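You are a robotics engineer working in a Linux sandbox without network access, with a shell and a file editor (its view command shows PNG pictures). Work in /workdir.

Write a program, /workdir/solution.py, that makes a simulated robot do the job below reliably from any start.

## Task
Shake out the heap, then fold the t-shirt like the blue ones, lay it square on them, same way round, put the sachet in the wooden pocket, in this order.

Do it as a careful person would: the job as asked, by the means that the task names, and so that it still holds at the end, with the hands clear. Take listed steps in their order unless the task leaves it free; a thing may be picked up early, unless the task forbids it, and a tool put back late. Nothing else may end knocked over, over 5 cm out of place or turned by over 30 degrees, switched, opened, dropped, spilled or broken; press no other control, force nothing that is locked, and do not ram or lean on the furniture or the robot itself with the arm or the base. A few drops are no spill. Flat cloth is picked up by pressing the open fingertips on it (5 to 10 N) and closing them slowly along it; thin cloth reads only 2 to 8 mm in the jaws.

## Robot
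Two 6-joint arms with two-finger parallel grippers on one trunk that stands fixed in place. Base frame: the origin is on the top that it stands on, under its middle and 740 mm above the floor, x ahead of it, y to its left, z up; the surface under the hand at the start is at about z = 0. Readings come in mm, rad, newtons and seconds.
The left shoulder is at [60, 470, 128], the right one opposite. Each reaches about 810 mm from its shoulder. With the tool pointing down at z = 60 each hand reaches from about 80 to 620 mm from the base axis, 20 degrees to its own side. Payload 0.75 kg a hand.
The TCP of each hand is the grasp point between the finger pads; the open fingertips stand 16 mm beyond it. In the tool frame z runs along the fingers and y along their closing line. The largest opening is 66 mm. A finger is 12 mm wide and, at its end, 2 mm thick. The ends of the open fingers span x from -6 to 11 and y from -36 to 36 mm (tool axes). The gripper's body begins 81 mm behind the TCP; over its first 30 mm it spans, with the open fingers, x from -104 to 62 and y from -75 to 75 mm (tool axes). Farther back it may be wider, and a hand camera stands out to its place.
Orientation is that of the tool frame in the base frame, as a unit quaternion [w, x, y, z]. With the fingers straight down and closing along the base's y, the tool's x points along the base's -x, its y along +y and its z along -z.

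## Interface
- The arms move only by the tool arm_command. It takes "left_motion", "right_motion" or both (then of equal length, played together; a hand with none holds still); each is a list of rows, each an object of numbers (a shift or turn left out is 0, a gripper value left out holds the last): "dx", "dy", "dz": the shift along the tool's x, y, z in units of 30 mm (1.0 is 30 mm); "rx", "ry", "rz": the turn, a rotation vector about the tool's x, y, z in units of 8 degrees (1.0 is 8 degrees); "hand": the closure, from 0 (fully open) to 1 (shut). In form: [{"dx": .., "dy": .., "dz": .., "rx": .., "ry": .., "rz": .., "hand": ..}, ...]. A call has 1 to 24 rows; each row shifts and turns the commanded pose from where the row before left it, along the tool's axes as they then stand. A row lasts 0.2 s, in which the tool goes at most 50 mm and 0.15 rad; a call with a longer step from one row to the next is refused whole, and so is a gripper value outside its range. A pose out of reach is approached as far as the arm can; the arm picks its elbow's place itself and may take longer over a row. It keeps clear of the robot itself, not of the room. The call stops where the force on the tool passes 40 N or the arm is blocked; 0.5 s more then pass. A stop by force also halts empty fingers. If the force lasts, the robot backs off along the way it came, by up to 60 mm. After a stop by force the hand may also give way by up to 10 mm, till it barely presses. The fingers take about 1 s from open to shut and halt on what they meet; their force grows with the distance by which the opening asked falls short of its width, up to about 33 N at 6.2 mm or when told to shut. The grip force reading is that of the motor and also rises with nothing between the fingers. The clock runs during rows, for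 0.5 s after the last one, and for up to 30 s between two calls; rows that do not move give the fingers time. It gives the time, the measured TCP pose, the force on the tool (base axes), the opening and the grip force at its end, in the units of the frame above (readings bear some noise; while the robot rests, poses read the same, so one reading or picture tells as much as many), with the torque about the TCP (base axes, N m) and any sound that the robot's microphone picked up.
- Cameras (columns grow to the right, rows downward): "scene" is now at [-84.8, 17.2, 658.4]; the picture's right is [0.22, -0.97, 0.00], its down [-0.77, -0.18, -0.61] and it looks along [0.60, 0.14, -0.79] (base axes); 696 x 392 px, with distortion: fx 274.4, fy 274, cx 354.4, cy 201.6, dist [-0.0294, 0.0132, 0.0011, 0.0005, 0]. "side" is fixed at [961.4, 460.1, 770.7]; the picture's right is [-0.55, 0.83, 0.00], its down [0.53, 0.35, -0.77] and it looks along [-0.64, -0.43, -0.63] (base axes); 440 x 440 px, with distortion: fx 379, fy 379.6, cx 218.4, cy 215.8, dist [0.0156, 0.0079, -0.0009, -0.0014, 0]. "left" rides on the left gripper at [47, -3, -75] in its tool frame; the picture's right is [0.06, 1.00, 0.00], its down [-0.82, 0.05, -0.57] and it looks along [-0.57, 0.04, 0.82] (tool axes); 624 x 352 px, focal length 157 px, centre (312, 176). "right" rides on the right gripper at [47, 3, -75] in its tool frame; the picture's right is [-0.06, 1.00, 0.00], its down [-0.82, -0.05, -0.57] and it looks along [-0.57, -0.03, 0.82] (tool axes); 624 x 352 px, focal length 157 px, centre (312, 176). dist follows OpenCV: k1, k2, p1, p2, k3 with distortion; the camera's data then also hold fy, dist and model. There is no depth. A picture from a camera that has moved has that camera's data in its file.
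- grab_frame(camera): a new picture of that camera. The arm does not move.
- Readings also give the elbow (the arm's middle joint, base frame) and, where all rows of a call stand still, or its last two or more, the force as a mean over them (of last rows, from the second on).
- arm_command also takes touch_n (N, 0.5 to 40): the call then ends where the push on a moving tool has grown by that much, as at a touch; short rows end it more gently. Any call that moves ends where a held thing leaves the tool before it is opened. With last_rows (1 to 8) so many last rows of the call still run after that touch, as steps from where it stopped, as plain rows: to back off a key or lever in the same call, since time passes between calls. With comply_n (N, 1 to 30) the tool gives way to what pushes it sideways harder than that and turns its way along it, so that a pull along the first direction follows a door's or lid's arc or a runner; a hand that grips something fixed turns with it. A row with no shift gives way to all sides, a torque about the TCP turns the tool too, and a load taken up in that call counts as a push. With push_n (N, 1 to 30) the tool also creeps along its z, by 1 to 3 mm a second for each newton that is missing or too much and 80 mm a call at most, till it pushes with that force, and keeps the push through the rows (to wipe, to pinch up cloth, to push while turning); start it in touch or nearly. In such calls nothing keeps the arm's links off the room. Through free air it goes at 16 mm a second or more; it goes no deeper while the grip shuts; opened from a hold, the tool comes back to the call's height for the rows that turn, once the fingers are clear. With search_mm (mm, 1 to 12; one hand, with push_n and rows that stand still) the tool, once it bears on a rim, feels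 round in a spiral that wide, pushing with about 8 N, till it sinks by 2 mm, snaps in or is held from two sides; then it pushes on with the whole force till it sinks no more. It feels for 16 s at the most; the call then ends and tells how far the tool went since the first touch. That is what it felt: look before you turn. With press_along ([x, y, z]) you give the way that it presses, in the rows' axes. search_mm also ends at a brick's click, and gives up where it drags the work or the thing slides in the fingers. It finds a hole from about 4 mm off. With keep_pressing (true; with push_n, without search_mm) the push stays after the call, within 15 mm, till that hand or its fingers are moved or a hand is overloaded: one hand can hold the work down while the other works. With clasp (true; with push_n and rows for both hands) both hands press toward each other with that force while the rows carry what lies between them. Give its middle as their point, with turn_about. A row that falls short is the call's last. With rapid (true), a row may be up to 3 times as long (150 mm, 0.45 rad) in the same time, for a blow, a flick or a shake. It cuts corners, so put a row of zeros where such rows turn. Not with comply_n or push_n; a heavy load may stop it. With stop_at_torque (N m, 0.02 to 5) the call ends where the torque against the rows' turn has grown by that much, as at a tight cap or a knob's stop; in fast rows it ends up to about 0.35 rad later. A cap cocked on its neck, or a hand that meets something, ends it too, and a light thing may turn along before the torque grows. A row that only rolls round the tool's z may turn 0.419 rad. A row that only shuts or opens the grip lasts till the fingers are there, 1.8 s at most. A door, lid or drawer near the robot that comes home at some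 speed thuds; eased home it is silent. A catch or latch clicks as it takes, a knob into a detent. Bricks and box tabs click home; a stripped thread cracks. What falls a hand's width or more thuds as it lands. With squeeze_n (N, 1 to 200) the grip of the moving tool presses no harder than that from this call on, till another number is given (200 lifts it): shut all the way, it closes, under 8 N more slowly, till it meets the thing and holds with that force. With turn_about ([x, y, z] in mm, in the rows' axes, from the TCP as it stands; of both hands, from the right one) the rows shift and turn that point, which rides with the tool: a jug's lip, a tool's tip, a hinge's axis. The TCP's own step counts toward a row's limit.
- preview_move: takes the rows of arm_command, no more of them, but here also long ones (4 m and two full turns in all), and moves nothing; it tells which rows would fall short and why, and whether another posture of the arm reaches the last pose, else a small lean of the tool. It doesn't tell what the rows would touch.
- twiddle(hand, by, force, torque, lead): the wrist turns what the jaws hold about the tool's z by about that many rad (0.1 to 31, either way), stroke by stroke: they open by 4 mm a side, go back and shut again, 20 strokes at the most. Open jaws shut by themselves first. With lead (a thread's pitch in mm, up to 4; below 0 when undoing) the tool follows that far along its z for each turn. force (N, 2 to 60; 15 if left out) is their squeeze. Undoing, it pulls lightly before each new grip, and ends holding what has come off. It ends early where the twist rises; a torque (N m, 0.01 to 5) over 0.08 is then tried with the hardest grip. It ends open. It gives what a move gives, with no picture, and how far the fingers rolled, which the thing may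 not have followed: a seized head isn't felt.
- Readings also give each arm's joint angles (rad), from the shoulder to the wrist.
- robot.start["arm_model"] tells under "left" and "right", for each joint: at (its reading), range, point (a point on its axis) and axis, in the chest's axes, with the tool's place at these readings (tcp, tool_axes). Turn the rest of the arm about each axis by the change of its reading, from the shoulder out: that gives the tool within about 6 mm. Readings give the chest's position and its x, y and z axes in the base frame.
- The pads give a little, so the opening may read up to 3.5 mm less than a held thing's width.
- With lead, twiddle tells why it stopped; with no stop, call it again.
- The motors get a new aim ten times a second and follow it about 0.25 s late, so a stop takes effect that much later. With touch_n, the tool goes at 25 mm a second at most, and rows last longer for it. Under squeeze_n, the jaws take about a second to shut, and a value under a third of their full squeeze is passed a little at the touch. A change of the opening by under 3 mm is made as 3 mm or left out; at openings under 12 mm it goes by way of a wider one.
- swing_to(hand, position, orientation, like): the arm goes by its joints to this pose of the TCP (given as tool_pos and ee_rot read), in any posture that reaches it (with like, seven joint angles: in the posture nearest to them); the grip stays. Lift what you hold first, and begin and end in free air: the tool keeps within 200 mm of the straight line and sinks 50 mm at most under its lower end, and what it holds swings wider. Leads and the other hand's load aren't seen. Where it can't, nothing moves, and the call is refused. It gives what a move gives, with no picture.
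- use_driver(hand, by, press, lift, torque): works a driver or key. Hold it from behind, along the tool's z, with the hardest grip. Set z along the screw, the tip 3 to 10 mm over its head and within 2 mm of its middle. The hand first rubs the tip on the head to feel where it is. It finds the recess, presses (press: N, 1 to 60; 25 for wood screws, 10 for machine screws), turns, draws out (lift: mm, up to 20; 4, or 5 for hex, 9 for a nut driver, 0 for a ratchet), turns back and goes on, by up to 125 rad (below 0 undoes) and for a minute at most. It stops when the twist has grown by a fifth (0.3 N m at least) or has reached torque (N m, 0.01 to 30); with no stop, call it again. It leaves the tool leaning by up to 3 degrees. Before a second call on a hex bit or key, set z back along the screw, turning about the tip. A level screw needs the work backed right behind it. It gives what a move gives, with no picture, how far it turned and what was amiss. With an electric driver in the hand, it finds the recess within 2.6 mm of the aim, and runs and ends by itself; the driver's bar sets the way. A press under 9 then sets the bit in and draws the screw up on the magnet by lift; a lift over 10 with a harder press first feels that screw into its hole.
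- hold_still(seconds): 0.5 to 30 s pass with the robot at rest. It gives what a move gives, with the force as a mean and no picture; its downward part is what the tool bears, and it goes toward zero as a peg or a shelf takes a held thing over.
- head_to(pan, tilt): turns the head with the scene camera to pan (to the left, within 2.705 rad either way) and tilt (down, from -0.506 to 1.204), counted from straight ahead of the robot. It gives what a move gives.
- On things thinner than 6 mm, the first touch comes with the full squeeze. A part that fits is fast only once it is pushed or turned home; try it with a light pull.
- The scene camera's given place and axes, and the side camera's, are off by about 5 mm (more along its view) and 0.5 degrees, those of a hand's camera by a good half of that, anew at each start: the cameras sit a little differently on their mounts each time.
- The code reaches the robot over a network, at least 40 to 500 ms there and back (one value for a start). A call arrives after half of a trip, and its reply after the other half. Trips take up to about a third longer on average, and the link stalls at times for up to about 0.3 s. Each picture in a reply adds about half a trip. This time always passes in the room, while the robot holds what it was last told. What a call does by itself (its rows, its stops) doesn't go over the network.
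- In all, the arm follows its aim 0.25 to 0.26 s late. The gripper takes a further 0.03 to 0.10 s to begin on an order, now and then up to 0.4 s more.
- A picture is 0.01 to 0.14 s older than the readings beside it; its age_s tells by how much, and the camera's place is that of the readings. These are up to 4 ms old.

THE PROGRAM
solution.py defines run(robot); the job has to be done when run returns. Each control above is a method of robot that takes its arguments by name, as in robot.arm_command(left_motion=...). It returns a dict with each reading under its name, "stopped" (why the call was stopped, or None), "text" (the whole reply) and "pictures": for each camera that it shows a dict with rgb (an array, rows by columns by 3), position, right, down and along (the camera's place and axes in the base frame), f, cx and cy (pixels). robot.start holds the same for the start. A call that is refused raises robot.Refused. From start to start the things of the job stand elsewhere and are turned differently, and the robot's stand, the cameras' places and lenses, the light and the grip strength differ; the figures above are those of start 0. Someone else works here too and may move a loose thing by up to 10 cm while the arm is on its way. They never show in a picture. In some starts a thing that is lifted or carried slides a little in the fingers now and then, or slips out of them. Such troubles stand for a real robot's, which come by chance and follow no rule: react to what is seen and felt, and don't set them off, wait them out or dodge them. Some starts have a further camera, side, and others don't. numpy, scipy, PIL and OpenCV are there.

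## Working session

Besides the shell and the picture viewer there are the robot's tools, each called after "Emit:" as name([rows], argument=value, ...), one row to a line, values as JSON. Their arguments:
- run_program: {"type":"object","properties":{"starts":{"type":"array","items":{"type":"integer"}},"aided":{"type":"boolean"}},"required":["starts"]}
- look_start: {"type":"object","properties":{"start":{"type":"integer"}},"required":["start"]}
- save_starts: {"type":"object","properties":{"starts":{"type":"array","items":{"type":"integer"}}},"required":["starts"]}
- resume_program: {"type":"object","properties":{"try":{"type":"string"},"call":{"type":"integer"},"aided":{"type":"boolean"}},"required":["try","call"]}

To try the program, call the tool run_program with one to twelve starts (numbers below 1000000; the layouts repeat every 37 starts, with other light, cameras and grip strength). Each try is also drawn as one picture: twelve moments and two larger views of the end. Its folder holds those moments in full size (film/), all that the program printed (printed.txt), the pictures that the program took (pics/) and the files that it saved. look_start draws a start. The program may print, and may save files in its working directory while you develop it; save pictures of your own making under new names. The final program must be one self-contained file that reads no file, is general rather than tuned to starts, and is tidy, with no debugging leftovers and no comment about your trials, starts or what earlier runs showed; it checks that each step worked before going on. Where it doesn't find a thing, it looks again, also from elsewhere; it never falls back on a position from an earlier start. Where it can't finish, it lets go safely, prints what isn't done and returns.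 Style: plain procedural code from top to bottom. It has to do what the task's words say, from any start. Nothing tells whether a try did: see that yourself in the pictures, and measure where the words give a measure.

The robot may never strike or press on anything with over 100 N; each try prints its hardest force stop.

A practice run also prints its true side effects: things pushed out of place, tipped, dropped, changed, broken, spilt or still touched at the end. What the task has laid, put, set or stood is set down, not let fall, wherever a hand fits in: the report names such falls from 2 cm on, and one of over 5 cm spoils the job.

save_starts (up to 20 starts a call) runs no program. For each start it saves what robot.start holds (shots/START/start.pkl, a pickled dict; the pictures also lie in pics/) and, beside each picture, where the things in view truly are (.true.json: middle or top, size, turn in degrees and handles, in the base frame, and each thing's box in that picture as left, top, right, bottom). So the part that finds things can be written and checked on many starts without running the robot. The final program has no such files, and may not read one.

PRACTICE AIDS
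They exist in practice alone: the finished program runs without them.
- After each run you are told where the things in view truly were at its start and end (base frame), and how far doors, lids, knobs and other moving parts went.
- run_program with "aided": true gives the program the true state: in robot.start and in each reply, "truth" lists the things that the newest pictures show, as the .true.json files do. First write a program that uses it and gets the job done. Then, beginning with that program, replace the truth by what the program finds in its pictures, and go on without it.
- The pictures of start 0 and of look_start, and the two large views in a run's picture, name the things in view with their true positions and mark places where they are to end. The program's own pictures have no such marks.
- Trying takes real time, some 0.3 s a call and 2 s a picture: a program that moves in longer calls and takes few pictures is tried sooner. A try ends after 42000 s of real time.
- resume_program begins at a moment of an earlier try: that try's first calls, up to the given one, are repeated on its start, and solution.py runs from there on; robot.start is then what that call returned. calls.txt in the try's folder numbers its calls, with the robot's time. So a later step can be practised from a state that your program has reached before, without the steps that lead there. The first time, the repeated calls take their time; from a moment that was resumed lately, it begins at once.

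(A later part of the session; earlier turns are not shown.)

View /workdir/view/a.png

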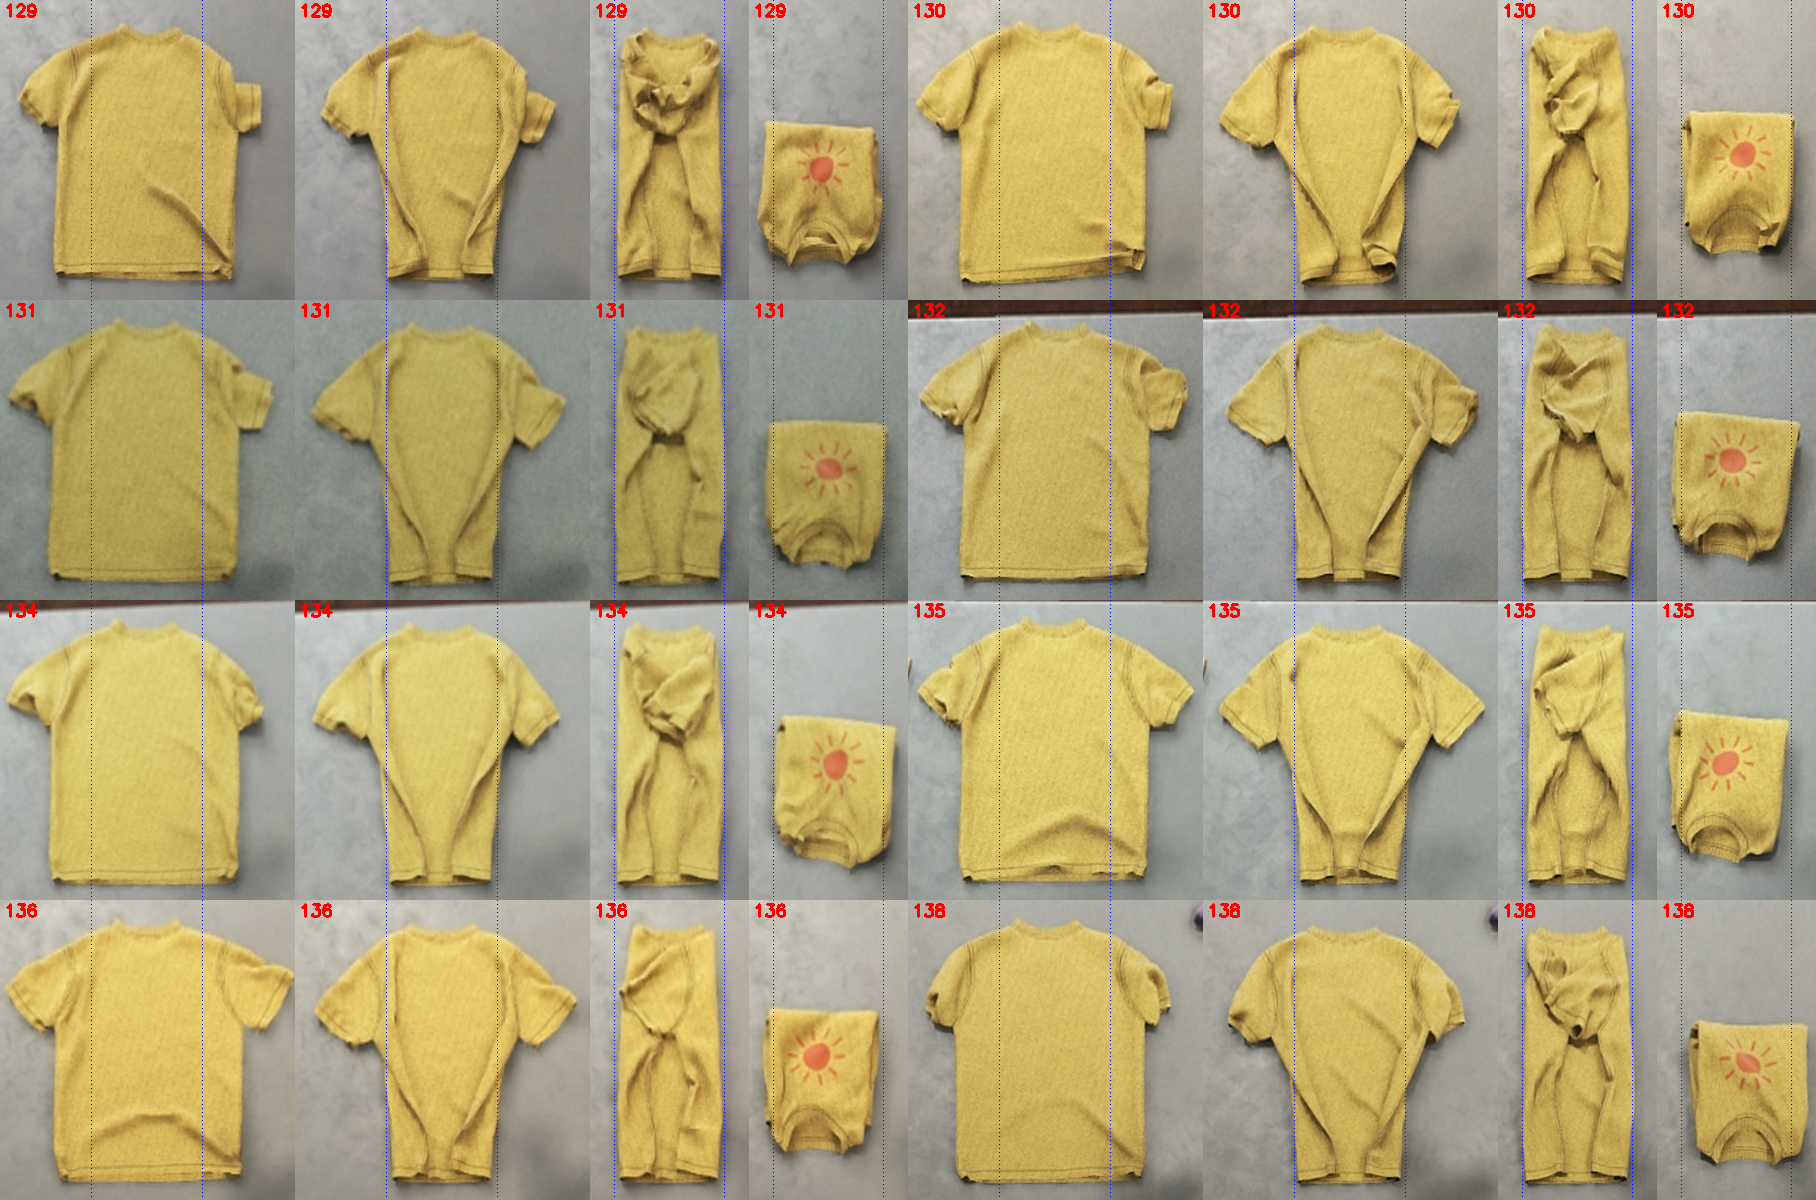

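View /workdir/view/b.png

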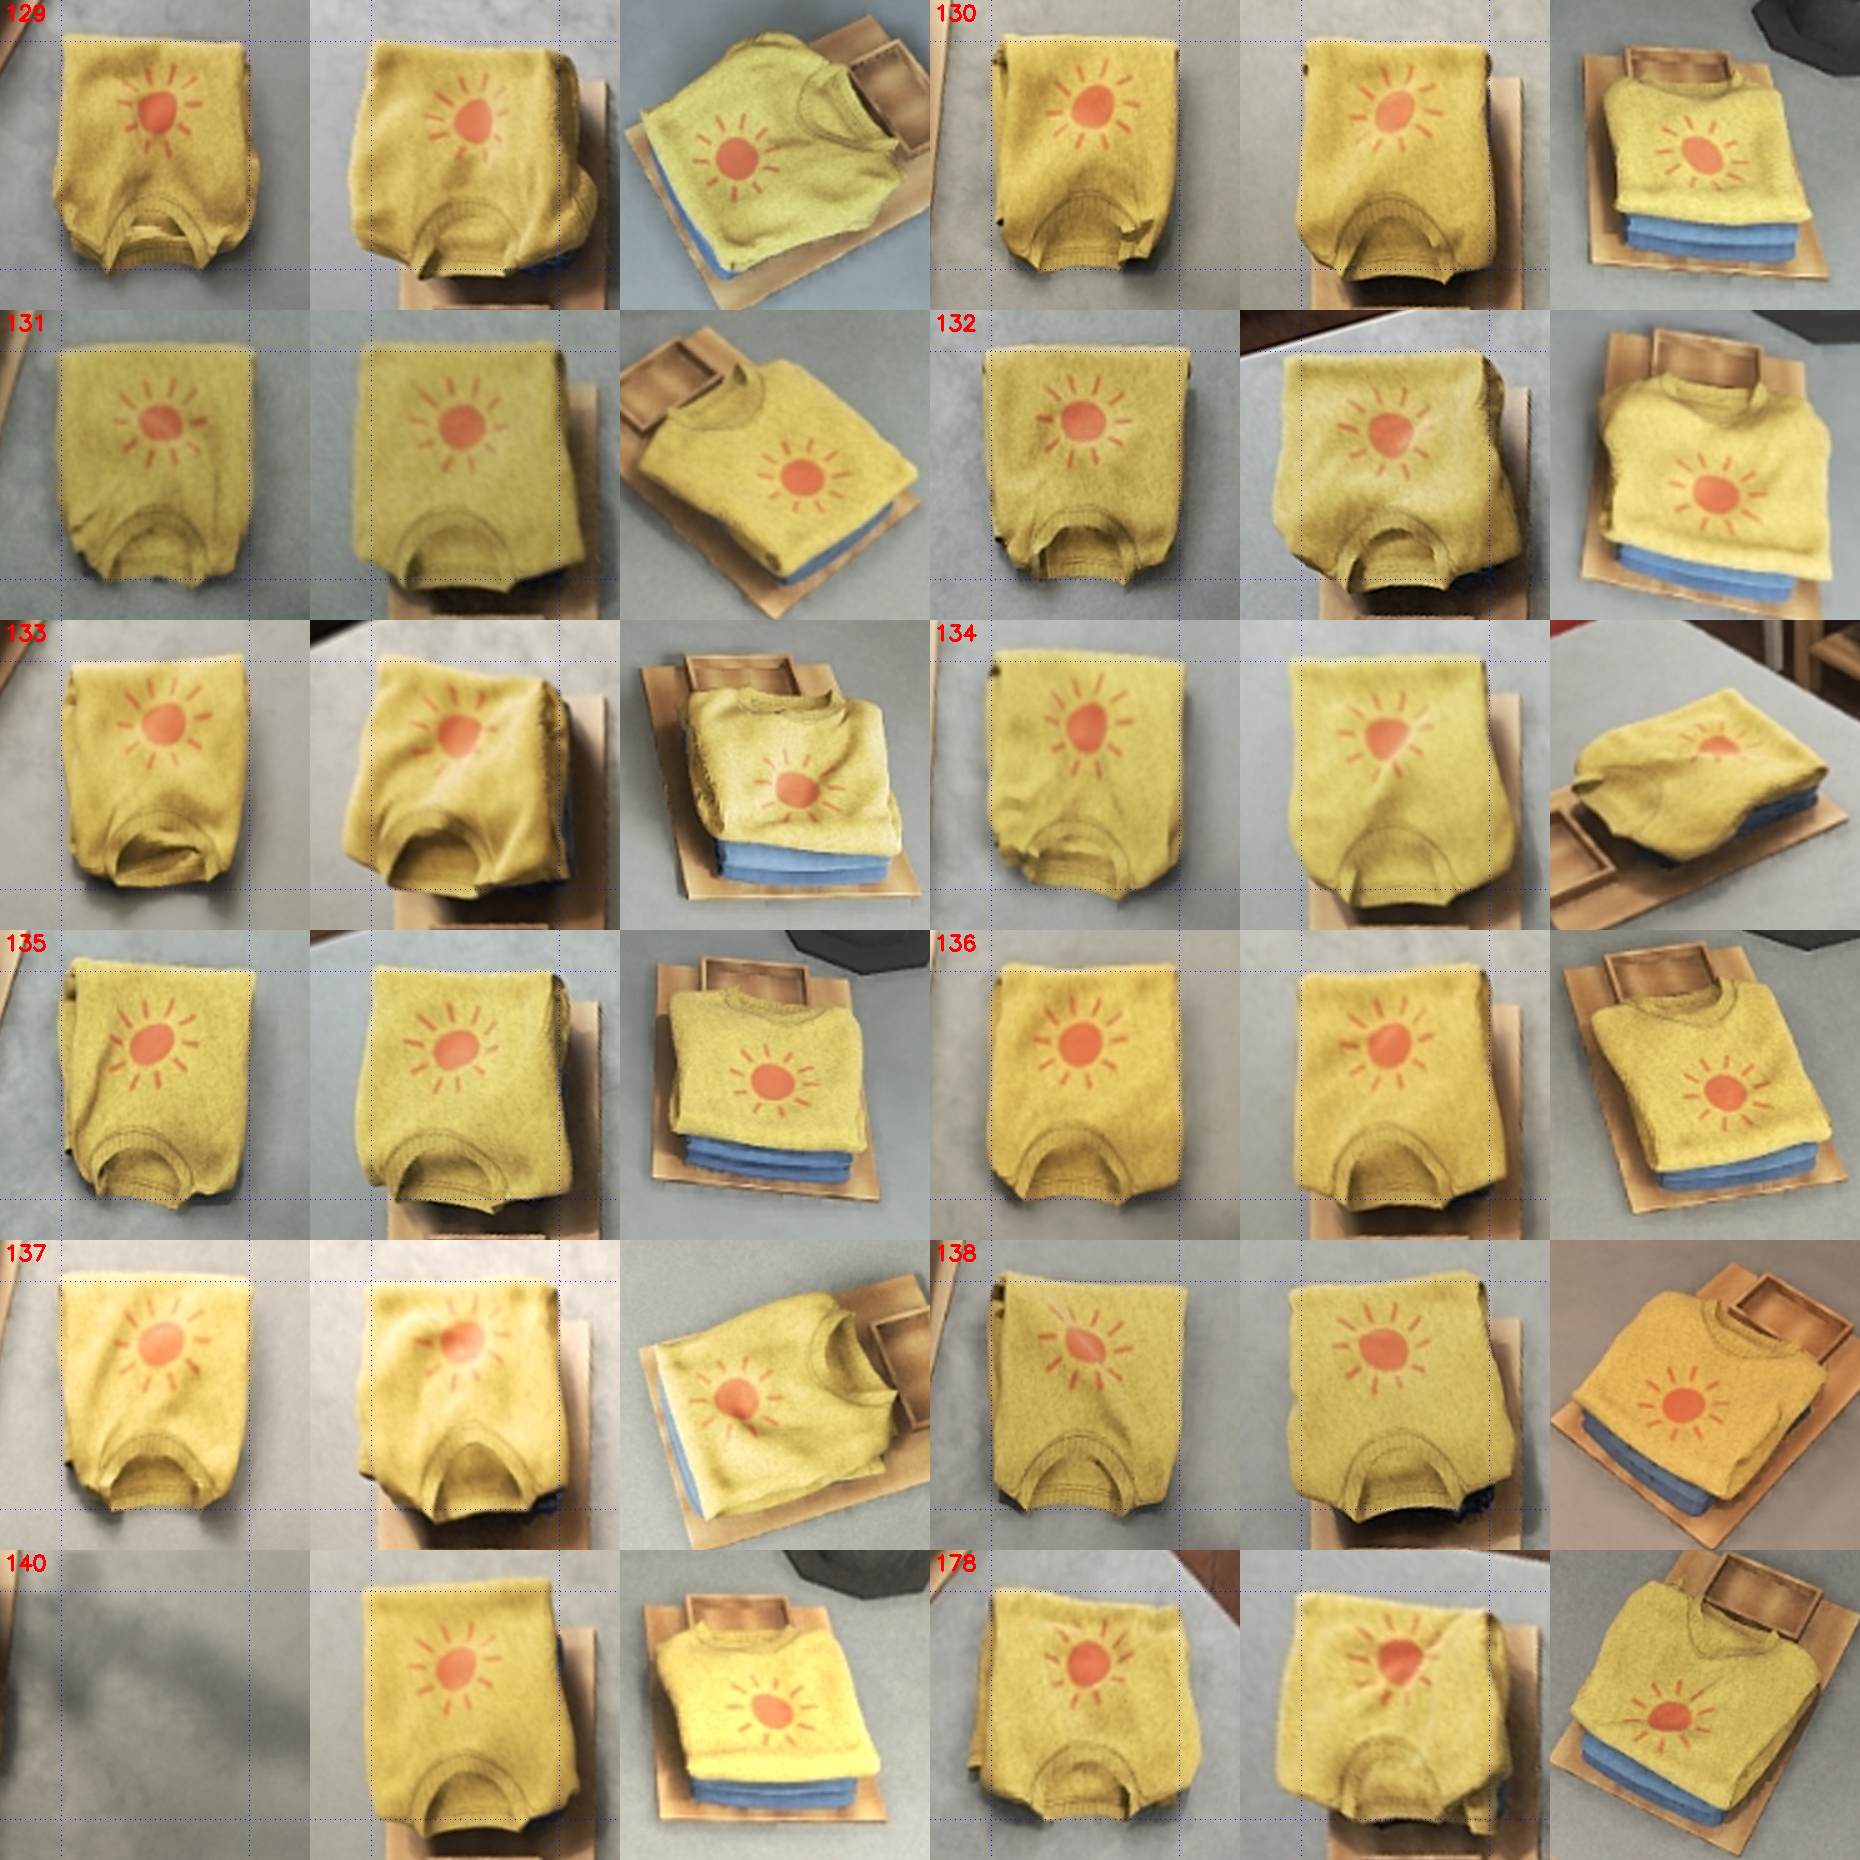

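```bash
cd /workdir/runs; for r in 035_start*; do echo "## $r"; grep -A2 "on pile" $r/log.txt | cut -c1-330; done; cat 035_start129/printed.txt | cut -c1-600
```

```text
## 035_start129
== 162.6 on pile: near far left left right right [10. -4. 21.  2. 36. 11.]
      truth {'centre': [428.0, 215.0, 62.0], 'corners': [[292.0, 161.0, 61.0], [463.0, 82.0, 65.0], [558.0, 251.0, 69.0], [382.0, 354.0, 79.0]], 'top_z': 88.0, 'own_corners': [[332.0, 209.0, 56.0], [394.0, 283.0, 65.0], [444.0, 251.0, 64.0], [405.0, 151.0, 59.0]], 'lies_open': 0.33, 'neck': [325.0, 286.0, 52.0]}
       [{'centre': [521.0, -369.0, 11.0], 'yaw': -62.0, 'tilt': 0}, {'top': [267.0, 312.0, 8.0], 'yaw': 61.0}, {'centre': [420.0, 223.0, 39.0], 'yaw': 61.0, 'tilt': 0}, {'centre': [423.0, 223.0, 18.0], 'yaw': 60.0, 'tilt': 0}]
## 035_start130
== 176.3 on pile: near far left left right right [17. -1.  2. -9.  7. -5.]
      truth {'centre': [344.0, 201.0, 63.0], 'corners': [[218.0, 138.0, 57.0], [420.0, 96.0, 59.0], [443.0, 284.0, 61.0], [248.0, 301.0, 54.0]], 'top_z': 87.0, 'own_corners': [[274.0, 179.0, 64.0], [274.0, 240.0, 57.0], [332.0, 171.0, 69.0], [325.0, 221.0, 69.0]], 'lies_open': 0.28, 'neck': [227.0, 225.0, 51.0]}
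       [{'centre': [473.0, -426.0, 11.0], 'yaw': -128.0, 'tilt': 0}, {'top': [165.0, 231.0, 8.0], 'yaw': 82.0}, {'centre': [340.0, 204.0, 39.0], 'yaw': 83.0, 'tilt': 0}, {'centre': [339.0, 215.0, 18.0], 'yaw': 81.0, 'tilt': 0}]
## 035_start131
== 187.7 on pile: near far left left right right [17.  6. 16. 10. 22.  2.]
      truth {'centre': [380.0, 210.0, 60.0], 'corners': [[249.0, 129.0, 52.0], [444.0, 84.0, 61.0], [507.0, 269.0, 55.0], [336.0, 355.0, 31.0]], 'top_z': 83.0, 'own_corners': [[304.0, 203.0, 56.0], [320.0, 274.0, 60.0], [329.0, 247.0, 62.0], [312.0, 216.0, 55.0]], 'lies_open': 0.34, 'neck': [266.0, 257.0, 50.0]}
       [{'centre': [488.0, -344.0, 11.0], 'yaw': 108.0, 'tilt': 0}, {'top': [203.0, 267.0, 8.0], 'yaw': 72.0}, {'centre': [371.0, 209.0, 39.0], 'yaw': 72.0, 'tilt': 0}, {'centre': [372.0, 214.0, 18.0], 'yaw': 71.0, 'tilt': 0}]
## 035_start132
== 200.1 on pile: near far left left right right [14. -3. 24. 12. 22.  7.]
      truth {'centre': [375.0, 227.0, 61.0], 'corners': [[259.0, 137.0, 43.0], [441.0, 104.0, 63.0], [499.0, 302.0, 59.0], [300.0, 343.0, 59.0]], 'top_z': 86.0, 'own_corners': [[292.0, 201.0, 68.0], [332.0, 298.0, 70.0], [334.0, 252.0, 67.0], [305.0, 218.0, 59.0]], 'lies_open': 0.33, 'neck': [260.0, 263.0, 51.0]}
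       [{'centre': [361.0, -446.0, 11.0], 'yaw': -25.0, 'tilt': 0}, {'top': [200.0, 279.0, 8.0], 'yaw': 73.0}, {'centre': [369.0, 226.0, 39.0], 'yaw': 74.0, 'tilt': 0}, {'centre': [370.0, 232.0, 18.0], 'yaw': 73.0, 'tilt': 0}]
## 035_start133
== 172.8 on pile: near far left left right right [ 14.  -1.  24. -11.   2.   7.]
      truth {'centre': [430.0, 235.0, 64.0], 'corners': [[296.0, 186.0, 52.0], [472.0, 117.0, 61.0], [562.0, 264.0, 58.0], [405.0, 375.0, 64.0]], 'top_z': 90.0, 'own_corners': [[308.0, 200.0, 53.0], [383.0, 293.0, 57.0], [384.0, 231.0, 82.0], [391.0, 273.0, 57.0]], 'lies_open': 0.3, 'neck': [336.0, 310.0, 51.0]}
       [{'centre': [461.0, -371.0, 11.0], 'yaw': 63.0, 'tilt': 0}, {'top': [268.0, 310.0, 8.0], 'yaw': 65.0}, {'centre': [428.0, 234.0, 39.0], 'yaw': 66.0, 'tilt': 0}, {'centre': [430.0, 235.0, 18.0], 'yaw': 65.0, 'tilt': 0}]
## 035_start134
== 178.5 on pile: near far left left right right [21.  2.  8.  4. 25. -7.]
      truth {'centre': [335.0, 201.0, 63.0], 'corners': [[227.0, 109.0, 44.0], [423.0, 101.0, 66.0], [446.0, 283.0, 63.0], [228.0, 298.0, 57.0]], 'top_z': 86.0, 'own_corners': [[260.0, 190.0, 59.0], [271.0, 254.0, 60.0], [318.0, 198.0, 69.0], [328.0, 172.0, 69.0]], 'lies_open': 0.31, 'neck': [209.0, 224.0, 48.0]}
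       [{'centre': [414.0, -360.0, 11.0], 'yaw': -22.0, 'tilt': 0}, {'top': [153.0, 231.0, 8.0], 'yaw': 82.0}, {'centre': [329.0, 205.0, 39.0], 'yaw': 83.0, 'tilt': 0}, {'centre': [328.0, 215.0, 18.0], 'yaw': 82.0, 'tilt': 0}]
## 035_start135
== 176.4 on pile: near far left left right right [17.  1. 16. -4.  5.  6.]
      truth {'centre': [346.0, 222.0, 63.0], 'corners': [[210.0, 167.0, 61.0], [409.0, 101.0, 57.0], [471.0, 273.0, 58.0], [282.0, 351.0, 53.0]], 'top_z': 86.0, 'own_corners': [[275.0, 221.0, 64.0], [293.0, 283.0, 64.0], [304.0, 200.0, 80.0], [324.0, 207.0, 58.0]], 'lies_open': 0.3, 'neck': [240.0, 279.0, 51.0]}
       [{'centre': [381.0, -456.0, 11.0], 'yaw': 12.0, 'tilt': 0}, {'top': [175.0, 283.0, 8.0], 'yaw': 72.0}, {'centre': [343.0, 225.0, 39.0], 'yaw': 72.0, 'tilt': 0}, {'centre': [344.0, 230.0, 18.0], 'yaw': 71.0, 'tilt': 0}]
## 035_start136
== 193.4 on pile: near far left left right right [13.  3.  3. -0. 14. -5.]
      truth {'centre': [335.0, 201.0, 61.0], 'corners': [[224.0, 108.0, 61.0], [426.0, 98.0, 66.0], [444.0, 279.0, 55.0], [242.0, 314.0, 61.0]], 'top_z': 81.0, 'own_corners': [[256.0, 179.0, 62.0], [253.0, 253.0, 55.0], [295.0, 167.0, 72.0], [282.0, 222.0, 54.0]], 'lies_open': 0.3, 'neck': [219.0, 223.0, 51.0]}
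       [{'centre': [410.0, -287.0, 11.0], 'yaw': -138.0, 'tilt': 0}, {'top': [156.0, 231.0, 8.0], 'yaw': 82.0}, {'centre': [332.0, 203.0, 39.0], 'yaw': 83.0, 'tilt': 0}, {'centre': [331.0, 214.0, 18.0], 'yaw': 81.0, 'tilt': 0}]
## 035_start137
== 173.7 on pile: near far left left right right [16. -3. 11. -3.  9. -4.]
      truth {'centre': [395.0, 172.0, 62.0], 'corners': [[283.0, 89.0, 63.0], [479.0, 64.0, 61.0], [506.0, 250.0, 56.0], [326.0, 285.0, 66.0]], 'top_z': 84.0, 'own_corners': [[317.0, 178.0, 59.0], [314.0, 235.0, 57.0], [397.0, 161.0, 70.0], [371.0, 194.0, 54.0]], 'lies_open': 0.29, 'neck': [277.0, 173.0, 53.0]}
       [{'centre': [478.0, -470.0, 11.0], 'yaw': 25.0, 'tilt': 0}, {'top': [214.0, 200.0, 8.0], 'yaw': 81.0}, {'centre': [389.0, 169.0, 39.0], 'yaw': 81.0, 'tilt': 0}, {'centre': [388.0, 181.0, 18.0], 'yaw': 80.0, 'tilt': 0}]
## 035_start138
== 177.2 on pile: near far left left right right [13.  7. 10.  8. 27. -5.]
      truth {'centre': [359.0, 185.0, 62.0], 'corners': [[256.0, 86.0, 60.0], [445.0, 80.0, 66.0], [460.0, 277.0, 57.0], [266.0, 293.0, 66.0]], 'top_z': 85.0, 'own_corners': [[294.0, 156.0, 73.0], [277.0, 232.0, 61.0], [335.0, 169.0, 61.0], [309.0, 177.0, 55.0]], 'lies_open': 0.31, 'neck': [246.0, 195.0, 51.0]}
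       [{'centre': [568.0, -315.0, 11.0], 'yaw': 67.0, 'tilt': 0}, {'top': [178.0, 218.0, 8.0], 'yaw': 80.0}, {'centre': [353.0, 186.0, 39.0], 'yaw': 81.0, 'tilt': 0}, {'centre': [352.0, 197.0, 18.0], 'yaw': 80.0, 'tilt': 0}]
## 035_start140
== 191.1 on pile: near far left left right right [17.  9.  3.  3. 19. -7.]
      truth {'centre': [366.0, 203.0, 63.0], 'corners': [[239.0, 133.0, 55.0], [447.0, 93.0, 75.0], [479.0, 280.0, 60.0], [271.0, 323.0, 54.0]], 'top_z': 82.0, 'own_corners': [[305.0, 190.0, 58.0], [310.0, 254.0, 63.0], [306.0, 187.0, 68.0], [334.0, 210.0, 55.0]], 'lies_open': 0.32, 'neck': [242.0, 232.0, 51.0]}
       [{'centre': [474.0, -340.0, 11.0], 'yaw': 41.0, 'tilt': 0}, {'top': [183.0, 250.0, 8.0], 'yaw': 77.0}, {'centre': [355.0, 207.0, 39.0], 'yaw': 77.0, 'tilt': 0}, {'centre': [355.0, 216.0, 18.0], 'yaw': 76.0, 'tilt': 0}]
## 035_start178
== 221.4 on pile: near far left left right right [ 5. -5. 25.  4. 21. 16.]
      truth {'centre': [469.0, 165.0, 62.0], 'corners': [[465.0, 305.0, 59.0], [317.0, 165.0, 55.0], [481.0, 31.0, 63.0], [610.0, 180.0, 66.0]], 'top_z': 88.0, 'own_corners': [[325.0, 172.0, 50.0], [441.0, 258.0, 61.0], [449.0, 232.0, 72.0], [407.0, 185.0, 55.0]], 'lies_open': 0.31, 'neck': [381.0, 225.0, 52.0]}
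       [{'centre': [60.0, -237.0, 11.0], 'yaw': -68.0, 'tilt': 0}, {'top': [325.0, 265.0, 8.0], 'yaw': 56.0}, {'centre': [470.0, 163.0, 39.0], 'yaw': 56.0, 'tilt': 0}]
Not done: the t-shirt is on the pile, but its edges are not square with it.
```

```bash
cd /workdir; cat dev/mkexp.py; cat src/x_exp.py; cat dev/wstat.py; cat dev/slv.py; ls runs | sed 's/_start.*//' | uniq -c | tail -15; cat runs/035_start129/log.txt | cut -c1-220 | sed -n 1,140p
```

```text
"""mkexp.py run 'X dict' : experiment build that resumes before lay_on_pile"""
import sys,re,numpy as np,subprocess
r=sys.argv[1]; L=open('/workdir/runs/'+r+'/log.txt').read(); head=L[:L.index(' packet ')]
off={h:[[float(x) for x in m.split()] for m in re.findall(r'match %s \[([^\]]*)\]'%h,head)] for h in('left','right')}
board=[float(x) for x in re.findall(r'== [\d.]+ board \[([^\]]*)\]',L[:L.index('half [')])[-1].split()]
tb=float(re.findall(r'== ([\d.]+) board \[',L[:L.index('half [')])[-1])
fr=[float(x) for x in re.findall(r'frame \[([^\]]*)\] grips',L)[0].split()]
T=[l.split() for l in open('/workdir/runs/'+r+'/calls.txt') if l[0].isdigit()]
print('call',[t[0] for t in T if abs(float(t[1])-tb)<0.6 and t[3]=='grab_frame'],'board',board)
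open('/workdir/src/x_exp.py','w').write(f'''

# ---- experiment
def _run(robot):
    S.update(robot=robot, reading=robot.start, view=(0,1.0), home=None, squeeze=200, pinched={{}}, adrift=set(), doubts=[], told=dict.fromkeys(HANDS, 200), closed={{'left':closure(26),'right':closure(24)}},
             offsets={{h:list(np.array(o)) for h,o in {off}.items()}}, board=vec(*{board}))
    S['offset']={{h:S['offsets'][h][-1] for h in HANDS}}; S['cap']=999
    S['aim'] = {{hand: parked(hand)[:2] for hand in HANDS}}
    S['table'] = (GRID[...,0]<680)&(np.abs(GRID[...,1])<600)
    globals().update(X); log('X',X)
    pile = find_pile(picture('scene'), S['board'])
    lay_on_pile(pile, vec(*{fr}))
    lies_square(pile)
X={sys.argv[2]}
''')
subprocess.run(['/workdir/build.sh','dev','x_exp.py'])


# ---- experiment
def _run(robot):
    S.update(robot=robot, reading=robot.start, view=(0,1.0), home=None, squeeze=200, pinched={}, adrift=set(), doubts=[], told=dict.fromkeys(HANDS, 200), closed={'left':closure(26),'right':closure(24)},
             offsets={h:list(np.array(o)) for h,o in {'left': [[-12.0, -8.0], [-10.0, -10.0], [-12.0, -10.0], [-8.0, -14.0]], 'right': [[-8.0, 0.0], [-4.0, -4.0], [-8.0, 2.0], [-8.0, 2.0]]}.items()}, board=vec(*[122.9, 205.6, -3.1]))
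    S['offset']={h:S['offsets'][h][-1] for h in HANDS}; S['cap']=999
    S['aim'] = {hand: parked(hand)[:2] for hand in HANDS}
    S['table'] = (GRID[...,0]<680)&(np.abs(GRID[...,1])<600)
    globals().update(X); log('X',X)
    pile = find_pile(picture('scene'), S['board'])
    lay_on_pile(pile, vec(*[266.5, -54.2, -5.0]))
    lies_square(pile)
X=dict(FOLD_SPAN=66.,FOLD_STRETCH=6.,FOLD_TILTS=(16,34))
import re,sys,glob,collections,numpy as np
D=collections.defaultdict(list)
for r in sys.argv[1:]:
    try: L=open(r+'/log.txt').read().splitlines()
    except: continue
    stage='?'; last={}
    for i,l in enumerate(L):
        if l.startswith('=='):
            if 'shake out' in l: stage='heap'
            elif 'sides waist' in l: stage='waist'
            elif 'sides cuff' in l: stage='cuff'
            elif 'strip' in l: stage='shoulder'
            elif 'board' in l: stage='fold'
        if 'match' in l and stage=='heap': stage='hem'
        if l.startswith('[pinch]'):
            for k in (1,2):
                m=re.match(r'\s+([lr]) tip.*w=([\d.]+) g=([\d.]+)',L[i+k]) if i+k<len(L) else None
                if m: D[stage].append([float(m[2]),False,r,m[1],float(m[3])]); last[m[1]]=D[stage][-1]
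        if 'MISHAP' in l and ('lost' in l or 'left the tool' in l):
            for k in (2,3):
                m=re.match(r'\s+([lr]) tip.*w=([\d.]+)',L[i+k])
                if m and float(m[2])<0.35 and m[1] in last: last[m[1]][1]=True
for s,v in D.items():
    w=np.array([x[0] for x in v]); print(s,len(w),'hist',dict(zip([0,.4,1.2,1.5,1.8,2.0,2.3,2.6,3,3.5,4,5],np.histogram(w,[0,.4,1.2,1.5,1.8,2.0,2.3,2.6,3,3.5,4,5,99])[0].tolist())))
    print('    lost',[(x[0],x[2][:3]+':'+x[2].split('start')[1],x[3]) for x in v if x[1]])
R=collections.defaultdict(lambda:collections.defaultdict(list))
for s,v in D.items():
    for x in v: R[x[2]][s].append(f"{x[0]}{x[3]}{'!' if x[1] else ''}")
for r in R: print(r[:3],r.split('start')[1],' | '.join(s[:3]+' '+' '.join(v) for s,v in R[r].items()))
"""slv.py runs..: both sleeves after the waist fold, zoomed, with the pinched point and its assumed flat place"""
import sys,re; sys.path.insert(0,'/workdir/dev')
from st2 import *
ims=[]; s=0.6
for r in sys.argv[1:]:
    L=open(r+'/log.txt').read(); k=L.find('sides cuff')
    if k<0: continue
    t=float(re.findall(r'== ([\d.]+) sides cuff',L)[0]); fr=np.array(re.findall(r'   frame \[([^\]]*)\]',L[:k])[-1].split(),float); cam=load(at(r,t))
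    for h,sg in(('left',1),('right',-1)):
        uu,vv=np.meshgrid(np.arange(420,210,-s),np.arange(100,260,s),indexing='ij')
        im=cv2.remap(cam['rgb'],m.project(cam,m.on_level(m.place(np.stack([uu,vv*sg],-1),fr),6)),None,cv2.INTER_CUBIC)[:,:,::-1].copy()
        g=re.findall(r'fold %s \[([^\]]*)\] \[([^\]]*)\]'%h,L[k:])
        if g:
            for p,col in zip(g[0],((0,0,255),(255,0,0))):
                u,v=np.array(p.split(),float); cv2.circle(im,(int((v-100)/s),int((420-u)/s)),4,col,-1)
        cv2.putText(im,r.split('start')[-1]+h[0],(4,16),0,0.55,(0,0,255),2); ims.append(im)
while len(ims)%8: ims.append(ims[0]*0)
cv2.imwrite('/workdir/view/m.png',np.vstack([np.hstack(ims[i:i+8]) for i in range(0,len(ims),8)]))
      1 017
     12 018
      1 019
     12 020
     12 021
      1 022
      1 023
      1 024
     12 025
      1 026
     12 027
     12 032
      1 033
      1 034
     12 035
layout 18 None
== 3.0 shake out [None] hem inf area 30532.0 print False
      truth {'centre': [448.0, 146.0, 32.0], 'corners': [[348.0, 188.0, 2.0], [521.0, 48.0, 3.0], [550.0, 97.0, 4.0], [398.0, 263.0, 8.0]], 'top_z': 111.0, 'own_corners': [[527.0, 152.0, 1.0], [455.0, 142.0, 1.0], [397.0
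   place [165. -50.] room 108
   lag {'left': array([ 3. , -1.1,  7. ]), 'right': array([-0.2,  1.7,  7.5])} F {'left': np.float64(3.6), 'right': np.float64(1.5)}
[down] t=10.3
    l tip=[397.5 239.5   6.1] err=[ 3.7 -2.4  8.3] F=[-0.1, -0.1, 4.9] w=35.8 g=0.0
    r tip=[508.1  63.3   8. ] err=[ 0.9  4.1 14.3] F=[-2.9, -2.4, 13.7] w=35.8 g=0.1
[down] t=11.1
    l tip=[398.9 237.8   5.5] err=[ 5.2 -4.1 12.4] F=[-1.6, -0.5, 12.0] w=35.8 g=0.0
[pinch] t=18.6
    l tip=[399.3 234.8   5.8] err=[ 3.7 -3.6 12.8] F=[-3.9, 1.2, 12.2] w=7.0 g=5.6
    r tip=[509.1  64.5   8.1] err=[ 3.9  1.8 14.4] F=[-5.0, -7.1, 5.2] w=1.9 g=33.2
   stretched 203
   frame [ 466.6  -17.3 -173.3] width 312 cover 0.709
   reach [600, 469]
== 32.3 shake out [None, 'spread'] hem 2.0 area 97876.0 print False
      truth {'centre': [279.0, -45.0, 8.0], 'corners': [[154.0, 161.0, 8.0], [162.0, -266.0, 12.0], [486.0, -181.0, 2.0], [456.0, 130.0, 12.0]], 'top_z': 32.0, 'own_corners': [[486.0, -181.0, 2.0], [456.0, 130.0, 12.0], 
   place [120. -50.] room 66
   match left [ 8. -8.] miss 0.003
   edge left 5.0 rely 1.0
   edge left None rely 1.0
   match right [  2. -12.] miss 0.008
   edge right 5.0 rely 1.0
   edge right 6.0 rely 1.0
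   lag {'left': array([-3.4,  1.9,  2.5]), 'right': array([0.6, 3.3, 8.3])} F {'left': np.float64(0.5), 'right': np.float64(2.6)}
[down] t=37.3
    l tip=[452.6 118.9   3. ] err=[-0.9 -1.3  5.3] F=[-0.3, -0.6, 1.9] w=31.0 g=0.2
    r tip=[ 473.4 -177.3    4.7] err=[ 1.5  4.4 12.2] F=[-3.2, -2.0, 15.3] w=30.7 g=0.0
[down] t=38.3
    l tip=[453.  118.2   2.1] err=[-0.6 -2.  14.9] F=[-9.5, 6.1, 18.9] w=31.7 g=1.9
[pinch] t=40.3
    l tip=[456.8 106.4   2.6] err=[ 7.   1.7 15.6] F=[-2.5, 5.3, 11.0] w=2.6 g=32.7
    r tip=[ 471.1 -167.     4.3] err=[ 5.2  0.  12.6] F=[-3.3, -4.9, 6.5] w=2.2 g=32.9
   hem span 139 of 149
   tension -1.4
   frame [133.2 -39.1  -0.5] width 306 cover 0.999
   reach [659, 603]
== 56.7 shake out [None, 'spread', 'hem'] hem 2.7 area 134416.0 print False
      truth {'centre': [357.0, -47.0, 5.0], 'corners': [[131.0, 104.0, 12.0], [129.0, -198.0, 8.0], [468.0, -242.0, 8.0], [483.0, 146.0, 8.0]], 'top_z': 35.0, 'own_corners': [[136.0, -189.0, 7.0], [131.0, 104.0, 12.0], [
== 56.7 sides waist {'left': array([ 55., 154.]), 'right': array([ 55., 154.])}
      truth {'centre': [357.0, -47.0, 5.0], 'corners': [[131.0, 104.0, 12.0], [129.0, -198.0, 8.0], [468.0, -242.0, 8.0], [483.0, 146.0, 8.0]], 'top_z': 35.0, 'own_corners': [[136.0, -189.0, 7.0], [131.0, 104.0, 12.0], [
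   match left [ 6. -6.] miss 0.003
   edge left 0.0 rely 1.0
   match right [-4. -8.] miss 0.041
   edge right 1.0 rely 1.0
   lag {'left': array([ 3.7, -1.9,  6.3]), 'right': array([3.1, 2.9, 6.2])} F {'left': np.float64(2.1), 'right': np.float64(2.4)}
[down] t=61.8
    l tip=[195.4 106.   -0.5] err=[ 4.  -1.8  5.7] F=[0.5, -0.7, 2.5] w=24.6 g=0.0
    r tip=[ 183.4 -200.7    1.9] err=[4.3 3.1 6.8] F=[1.0, 0.8, 2.5] w=24.0 g=0.1
[down] t=62.6
    l tip=[195.7 105.3  -1.9] err=[ 4.4 -2.6 10. ] F=[-0.4, 3.2, 17.8] w=25.3 g=1.8
    r tip=[ 183.4 -200.4   -0.4] err=[4.3 3.3 7.8] F=[-0.2, -1.9, 11.3] w=24.3 g=0.7
[pinch] t=64.6
    l tip=[196.3  95.2  -1.6] err=[ 5.  -0.9 11.1] F=[-1.4, 7.0, 12.5] w=1.9 g=33.1
    r tip=[ 183.7 -190.7    0.5] err=[4.5 2.6 9.5] F=[-2.1, -7.0, 15.9] w=1.6 g=32.9
   fold left [ 55. 138.] [ 55. 138.] 40
   fold right [ 55. 139.] [ 55. 139.] 39
== 78.3 sides waist {'left': array([55., 91.]), 'right': array([55., 95.])}
      truth {'centre': [349.0, -50.0, 7.0], 'corners': [[127.0, 43.0, 2.0], [130.0, -138.0, 9.0], [562.0, -104.0, 2.0], [413.0, 165.0, 2.0]], 'top_z': 36.0, 'own_corners': [[140.0, -85.0, 6.0], [142.0, -19.0, 10.0], [416
== 78.3 sides cuff {'left': array([254., 201.]), 'right': array([276., 185.])}
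      truth {'centre': [349.0, -50.0, 7.0], 'corners': [[127.0, 43.0, 2.0], [130.0, -138.0, 9.0], [562.0, -104.0, 2.0], [413.0, 165.0, 2.0]], 'top_z': 36.0, 'own_corners': [[140.0, -85.0, 6.0], [142.0, -19.0, 10.0], [416
   match left [ 8. -6.] miss 0.016
   edge left -4.0 rely 1.0
   match right [ -2. -10.] miss 0.02
   edge right -3.0 rely 1.0
   lag {'left': array([ 4.1, -0.7,  7.2]), 'right': array([2.6, 3.7, 7.1])} F {'left': np.float64(2.2), 'right': np.float64(2.3)}
[down] t=83.2
    l tip=[ 3.964e+02  1.452e+02 -2.000e-01] err=[ 4.2 -1.7  8.2] F=[0.0, 0.9, 7.9] w=26.9 g=0.5
    r tip=[ 405.  -228.7    0.7] err=[3.3 4.8 8.2] F=[0.8, 0.9, 3.7] w=27.5 g=0.5
[down] t=84.0
    r tip=[ 4.052e+02 -2.285e+02  3.000e-01] err=[ 3.4  5.1 13.8] F=[-4.3, -3.2, 20.9] w=27.8 g=1.3
[pinch] t=86.0
    l tip=[ 3.964e+02  1.350e+02 -2.000e-01] err=[4.3 1.6 9.2] F=[-2.5, 5.7, 7.7] w=1.6 g=33.0
    r tip=[ 407.9 -218.8    0.8] err=[ 6.1  2.  14.1] F=[-4.1, -6.8, 13.5] w=2.6 g=33.1
   fold left [254. 179.] [269. 192.] -40
   fold right [276. 164.] [281. 182.] -30
== 106.7 sides cuff {'left': array([285.,  88.]), 'right': array([244.,  85.])}
      truth {'centre': [349.0, -48.0, 9.0], 'corners': [[127.0, 35.0, 13.0], [130.0, -139.0, 6.0], [559.0, -106.0, 2.0], [562.0, 2.0, 2.0]], 'top_z': 43.0, 'own_corners': [[139.0, -88.0, 6.0], [140.0, -23.0, 13.0], [415.
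== 106.7 strip [330.2 -41.5   1.5] [-205.  221.] [(20, 89, 88), (60, 90, 88), (100, 89, 89), (140, 88, 89), (180, 86, 88), (220, 85, 87), (260, 86, 86), (300, 85, 84), (340, 84, 82), (380, 81, 85)]
      truth {'centre': [349.0, -48.0, 9.0], 'corners': [[127.0, 35.0, 13.0], [130.0, -139.0, 6.0], [559.0, -106.0, 2.0], [562.0, 2.0, 2.0]], 'top_z': 43.0, 'own_corners': [[139.0, -88.0, 6.0], [140.0, -23.0, 13.0], [415.
   corner left 212 81
   corner right 206 85
   match left [  4. -10.] miss 0.042
   edge left -4.0 rely 1.0
   edge left 0.0 rely 1.0
   match right [  0. -14.] miss 0.045
   edge right -3.0 rely 1.0
   edge right None rely 1.0
   lag {'left': array([2.8, 0. , 6.4]), 'right': array([3.3, 2.4, 6.8])} F {'left': np.float64(1.3), 'right': np.float64(2.0)}
[down] t=112.0
    l tip=[527.7  24.7   3.9] err=[ 4.  -0.5 10.2] F=[-0.2, 2.5, 12.9] w=38.4 g=0.1
    r tip=[ 521.1 -126.1    5.3] err=[ 3.5  3.3 10.3] F=[-1.4, -2.7, 13.7] w=38.7 g=0.1
[pinch] t=113.9
    l tip=[518.2  11.5   3.9] err=[12.   1.8 12.5] F=[9.4, -1.7, 10.7] w=3.2 g=33.5
    r tip=[ 511.  -115.2    4.2] err=[10.4  0.6 11.6] F=[6.7, -0.4, 9.7] w=1.9 g=32.7
   hem [-204.    1.] drag [80.  0.] {'left': array([180.53523781,  58.03821437]), 'right': array([175.14892932, -63.27838788])} 66.65830112595359
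   hem now [-130.   17.]
[landed] t=121.3
    l tip=[190.4  29.8  21.3] err=[ 2.9 -1.6  7.3] F=[-0.1, -1.1, 1.1] w=3.2 g=32.8
    r tip=[ 180.4 -103.1   21.5] err=[3.4 2.2 7.5] F=[0.6, 0.2, 2.7] w=1.9 g=33.1
== 125.1 packet [218. 242.] [-181.   62.]
      truth {'centre': [285.0, -34.0, 15.0], 'corners': [[170.0, 50.0, 17.0], [174.0, -118.0, 17.0], [365.0, -133.0, 11.0], [380.0, 60.0, 29.0]], 'top_z': 48.0, 'own_corners': [[211.0, -71.0, 6.0], [218.0, -3.0, 11.0], [
   work place (np.float64(32.285567692936894), array([260., 310., -30.]))
== 125.1 board [368.7 396.8  -4. ] goal [260. 310. -30.]
      truth {'centre': [285.0, -34.0, 15.0], 'corners': [[170.0, 50.0, 17.0], [174.0, -118.0, 17.0], [365.0, -133.0, 11.0], [380.0, 60.0, 29.0]], 'top_z': 48.0, 'own_corners': [[211.0, -71.0, 6.0], [218.0, -3.0, 11.0], [
       [{'centre': [521.0, -369.0, 11.0], 'yaw': -62.0, 'tilt': 0}, {'top': [377.0, 396.0, 8.0], 'yaw': 85.0}, {'centre': [554.0, 380.0, 39.0], 'yaw': 86.0, 'tilt': 0}, {'centre': [552.0, 388.0, 18.0], 'yaw': 85.0, 'tilt
   board [368.7 396.8  -4. ] by hand [377.7 396.8  -5.5]
[wall] t=131.4
    l tip=[368.2 334.7  10.4] err=[ 1.9 -2.5  4.1] F=[1.4, -1.3, 4.8] w=5.8 g=32.9
   at [262.99459078 313.24271995 -29.02155973] goal [260. 310. -30.]
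== 137.2 board [262.  312.6 -28.8] goal [260. 310. -30.]
      truth {'centre': [285.0, -34.0, 15.0], 'corners': [[170.0, 50.0, 17.0], [174.0, -118.0, 17.0], [365.0, -133.0, 11.0], [380.0, 60.0, 29.0]], 'top_z': 48.0, 'own_corners': [[211.0, -71.0, 6.0], [218.0, -3.0, 11.0], [
       [{'centre': [521.0, -369.0, 11.0], 'yaw': -62.0, 'tilt': 0}, {'top': [267.0, 312.0, 8.0], 'yaw': 61.0}, {'centre': [420.0, 223.0, 39.0], 'yaw': 61.0, 'tilt': 0}, {'centre': [423.0, 223.0, 18.0], 'yaw': 60.0, 'tilt
   match left [ 6.5 -5.5] miss 0.042
   edge left -2.0 rely 1.0
   match right [  3. -25.] miss 0.142
   edge right 1.0 rely 0.13
   lag {'left': array([3. , 0.6, 2.9]), 'right': array([2.1, 2.2, 7.9])} F {'left': np.float64(1.6), 'right': np.float64(1.6)}
[down] t=142.5
    l tip=[371.8  27.8   8.9] err=[ 4.1 -0.9  8. ] F=[1.5, -1.0, 2.4] w=40.6 g=0.0
    r tip=[363.3 -99.4   9.2] err=[1.4 3.1 7.9] F=[1.6, 0.3, 1.3] w=41.0 g=0.1
[down] t=143.5
    l tip=[372.5  26.2   3.4] err=[ 4.9 -2.6 13.4] F=[1.3, 1.2, 8.5] w=41.0 g=1.1
    r tip=[364.  -98.6   2.8] err=[ 2.1  3.9 10.1] F=[0.1, -1.1, 4.8] w=41.0 g=0.2
[down] t=144.3
    r tip=[364.5 -98.5   2.6] err=[ 2.7  4.  16.5] F=[-3.9, -8.0, 12.9] w=40.0 g=0.1
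[pinch] t=146.2
    l tip=[360.2  23.5   4.7] err=[12.1 -5.1 17.6] F=[8.0, -5.3, 14.7] w=6.4 g=32.4
    r tip=[357.2 -95.9   3.9] err=[13.7  6.7 20.6] F=[6.3, 1.6, 14.8] w=6.4 g=32.7
   half [117.  97.] frame [261.4 -27.2   0.4] grips {'left': array([84., 60.]), 'right': array([ 80., -60.])}
   lag {'left': array([-1.,  0., -1.]), 'right': array([ 1.,  2., -8.])} w [6.1, 5.8] T 1.0
   hang pile [416.2 225.6 -28.8] goal [418.9 216.3 -28.8]
   lag {'left': array([ 3., -4., -3.]), 'right': array([-0., -2., -0.])} w [6.1, 5.8] T -1.8
   lag {'left': array([-0., -1.,  3.]), 'right': array([-2.,  4.,  9.])} w [6.1, 5.8] T 0.1
[set] t=157.2
    l tip=[524.  232.2  70.5] err=[-0.2 -1.2  2.5] F=[-9.9, 2.0, -1.2] w=6.1 g=33.2
    r tip=[455.3 123.8  77.2] err=[-2.3  3.6  9.2] F=[0.5, 2.2, 1.5] w=5.8 g=33.1
   off [-3. -5.]
   lag {'left': array([-2., -5.,  3.]), 'right': array([-3.,  2.,  5.])} w [6.1, 5.8] T -4.9
```

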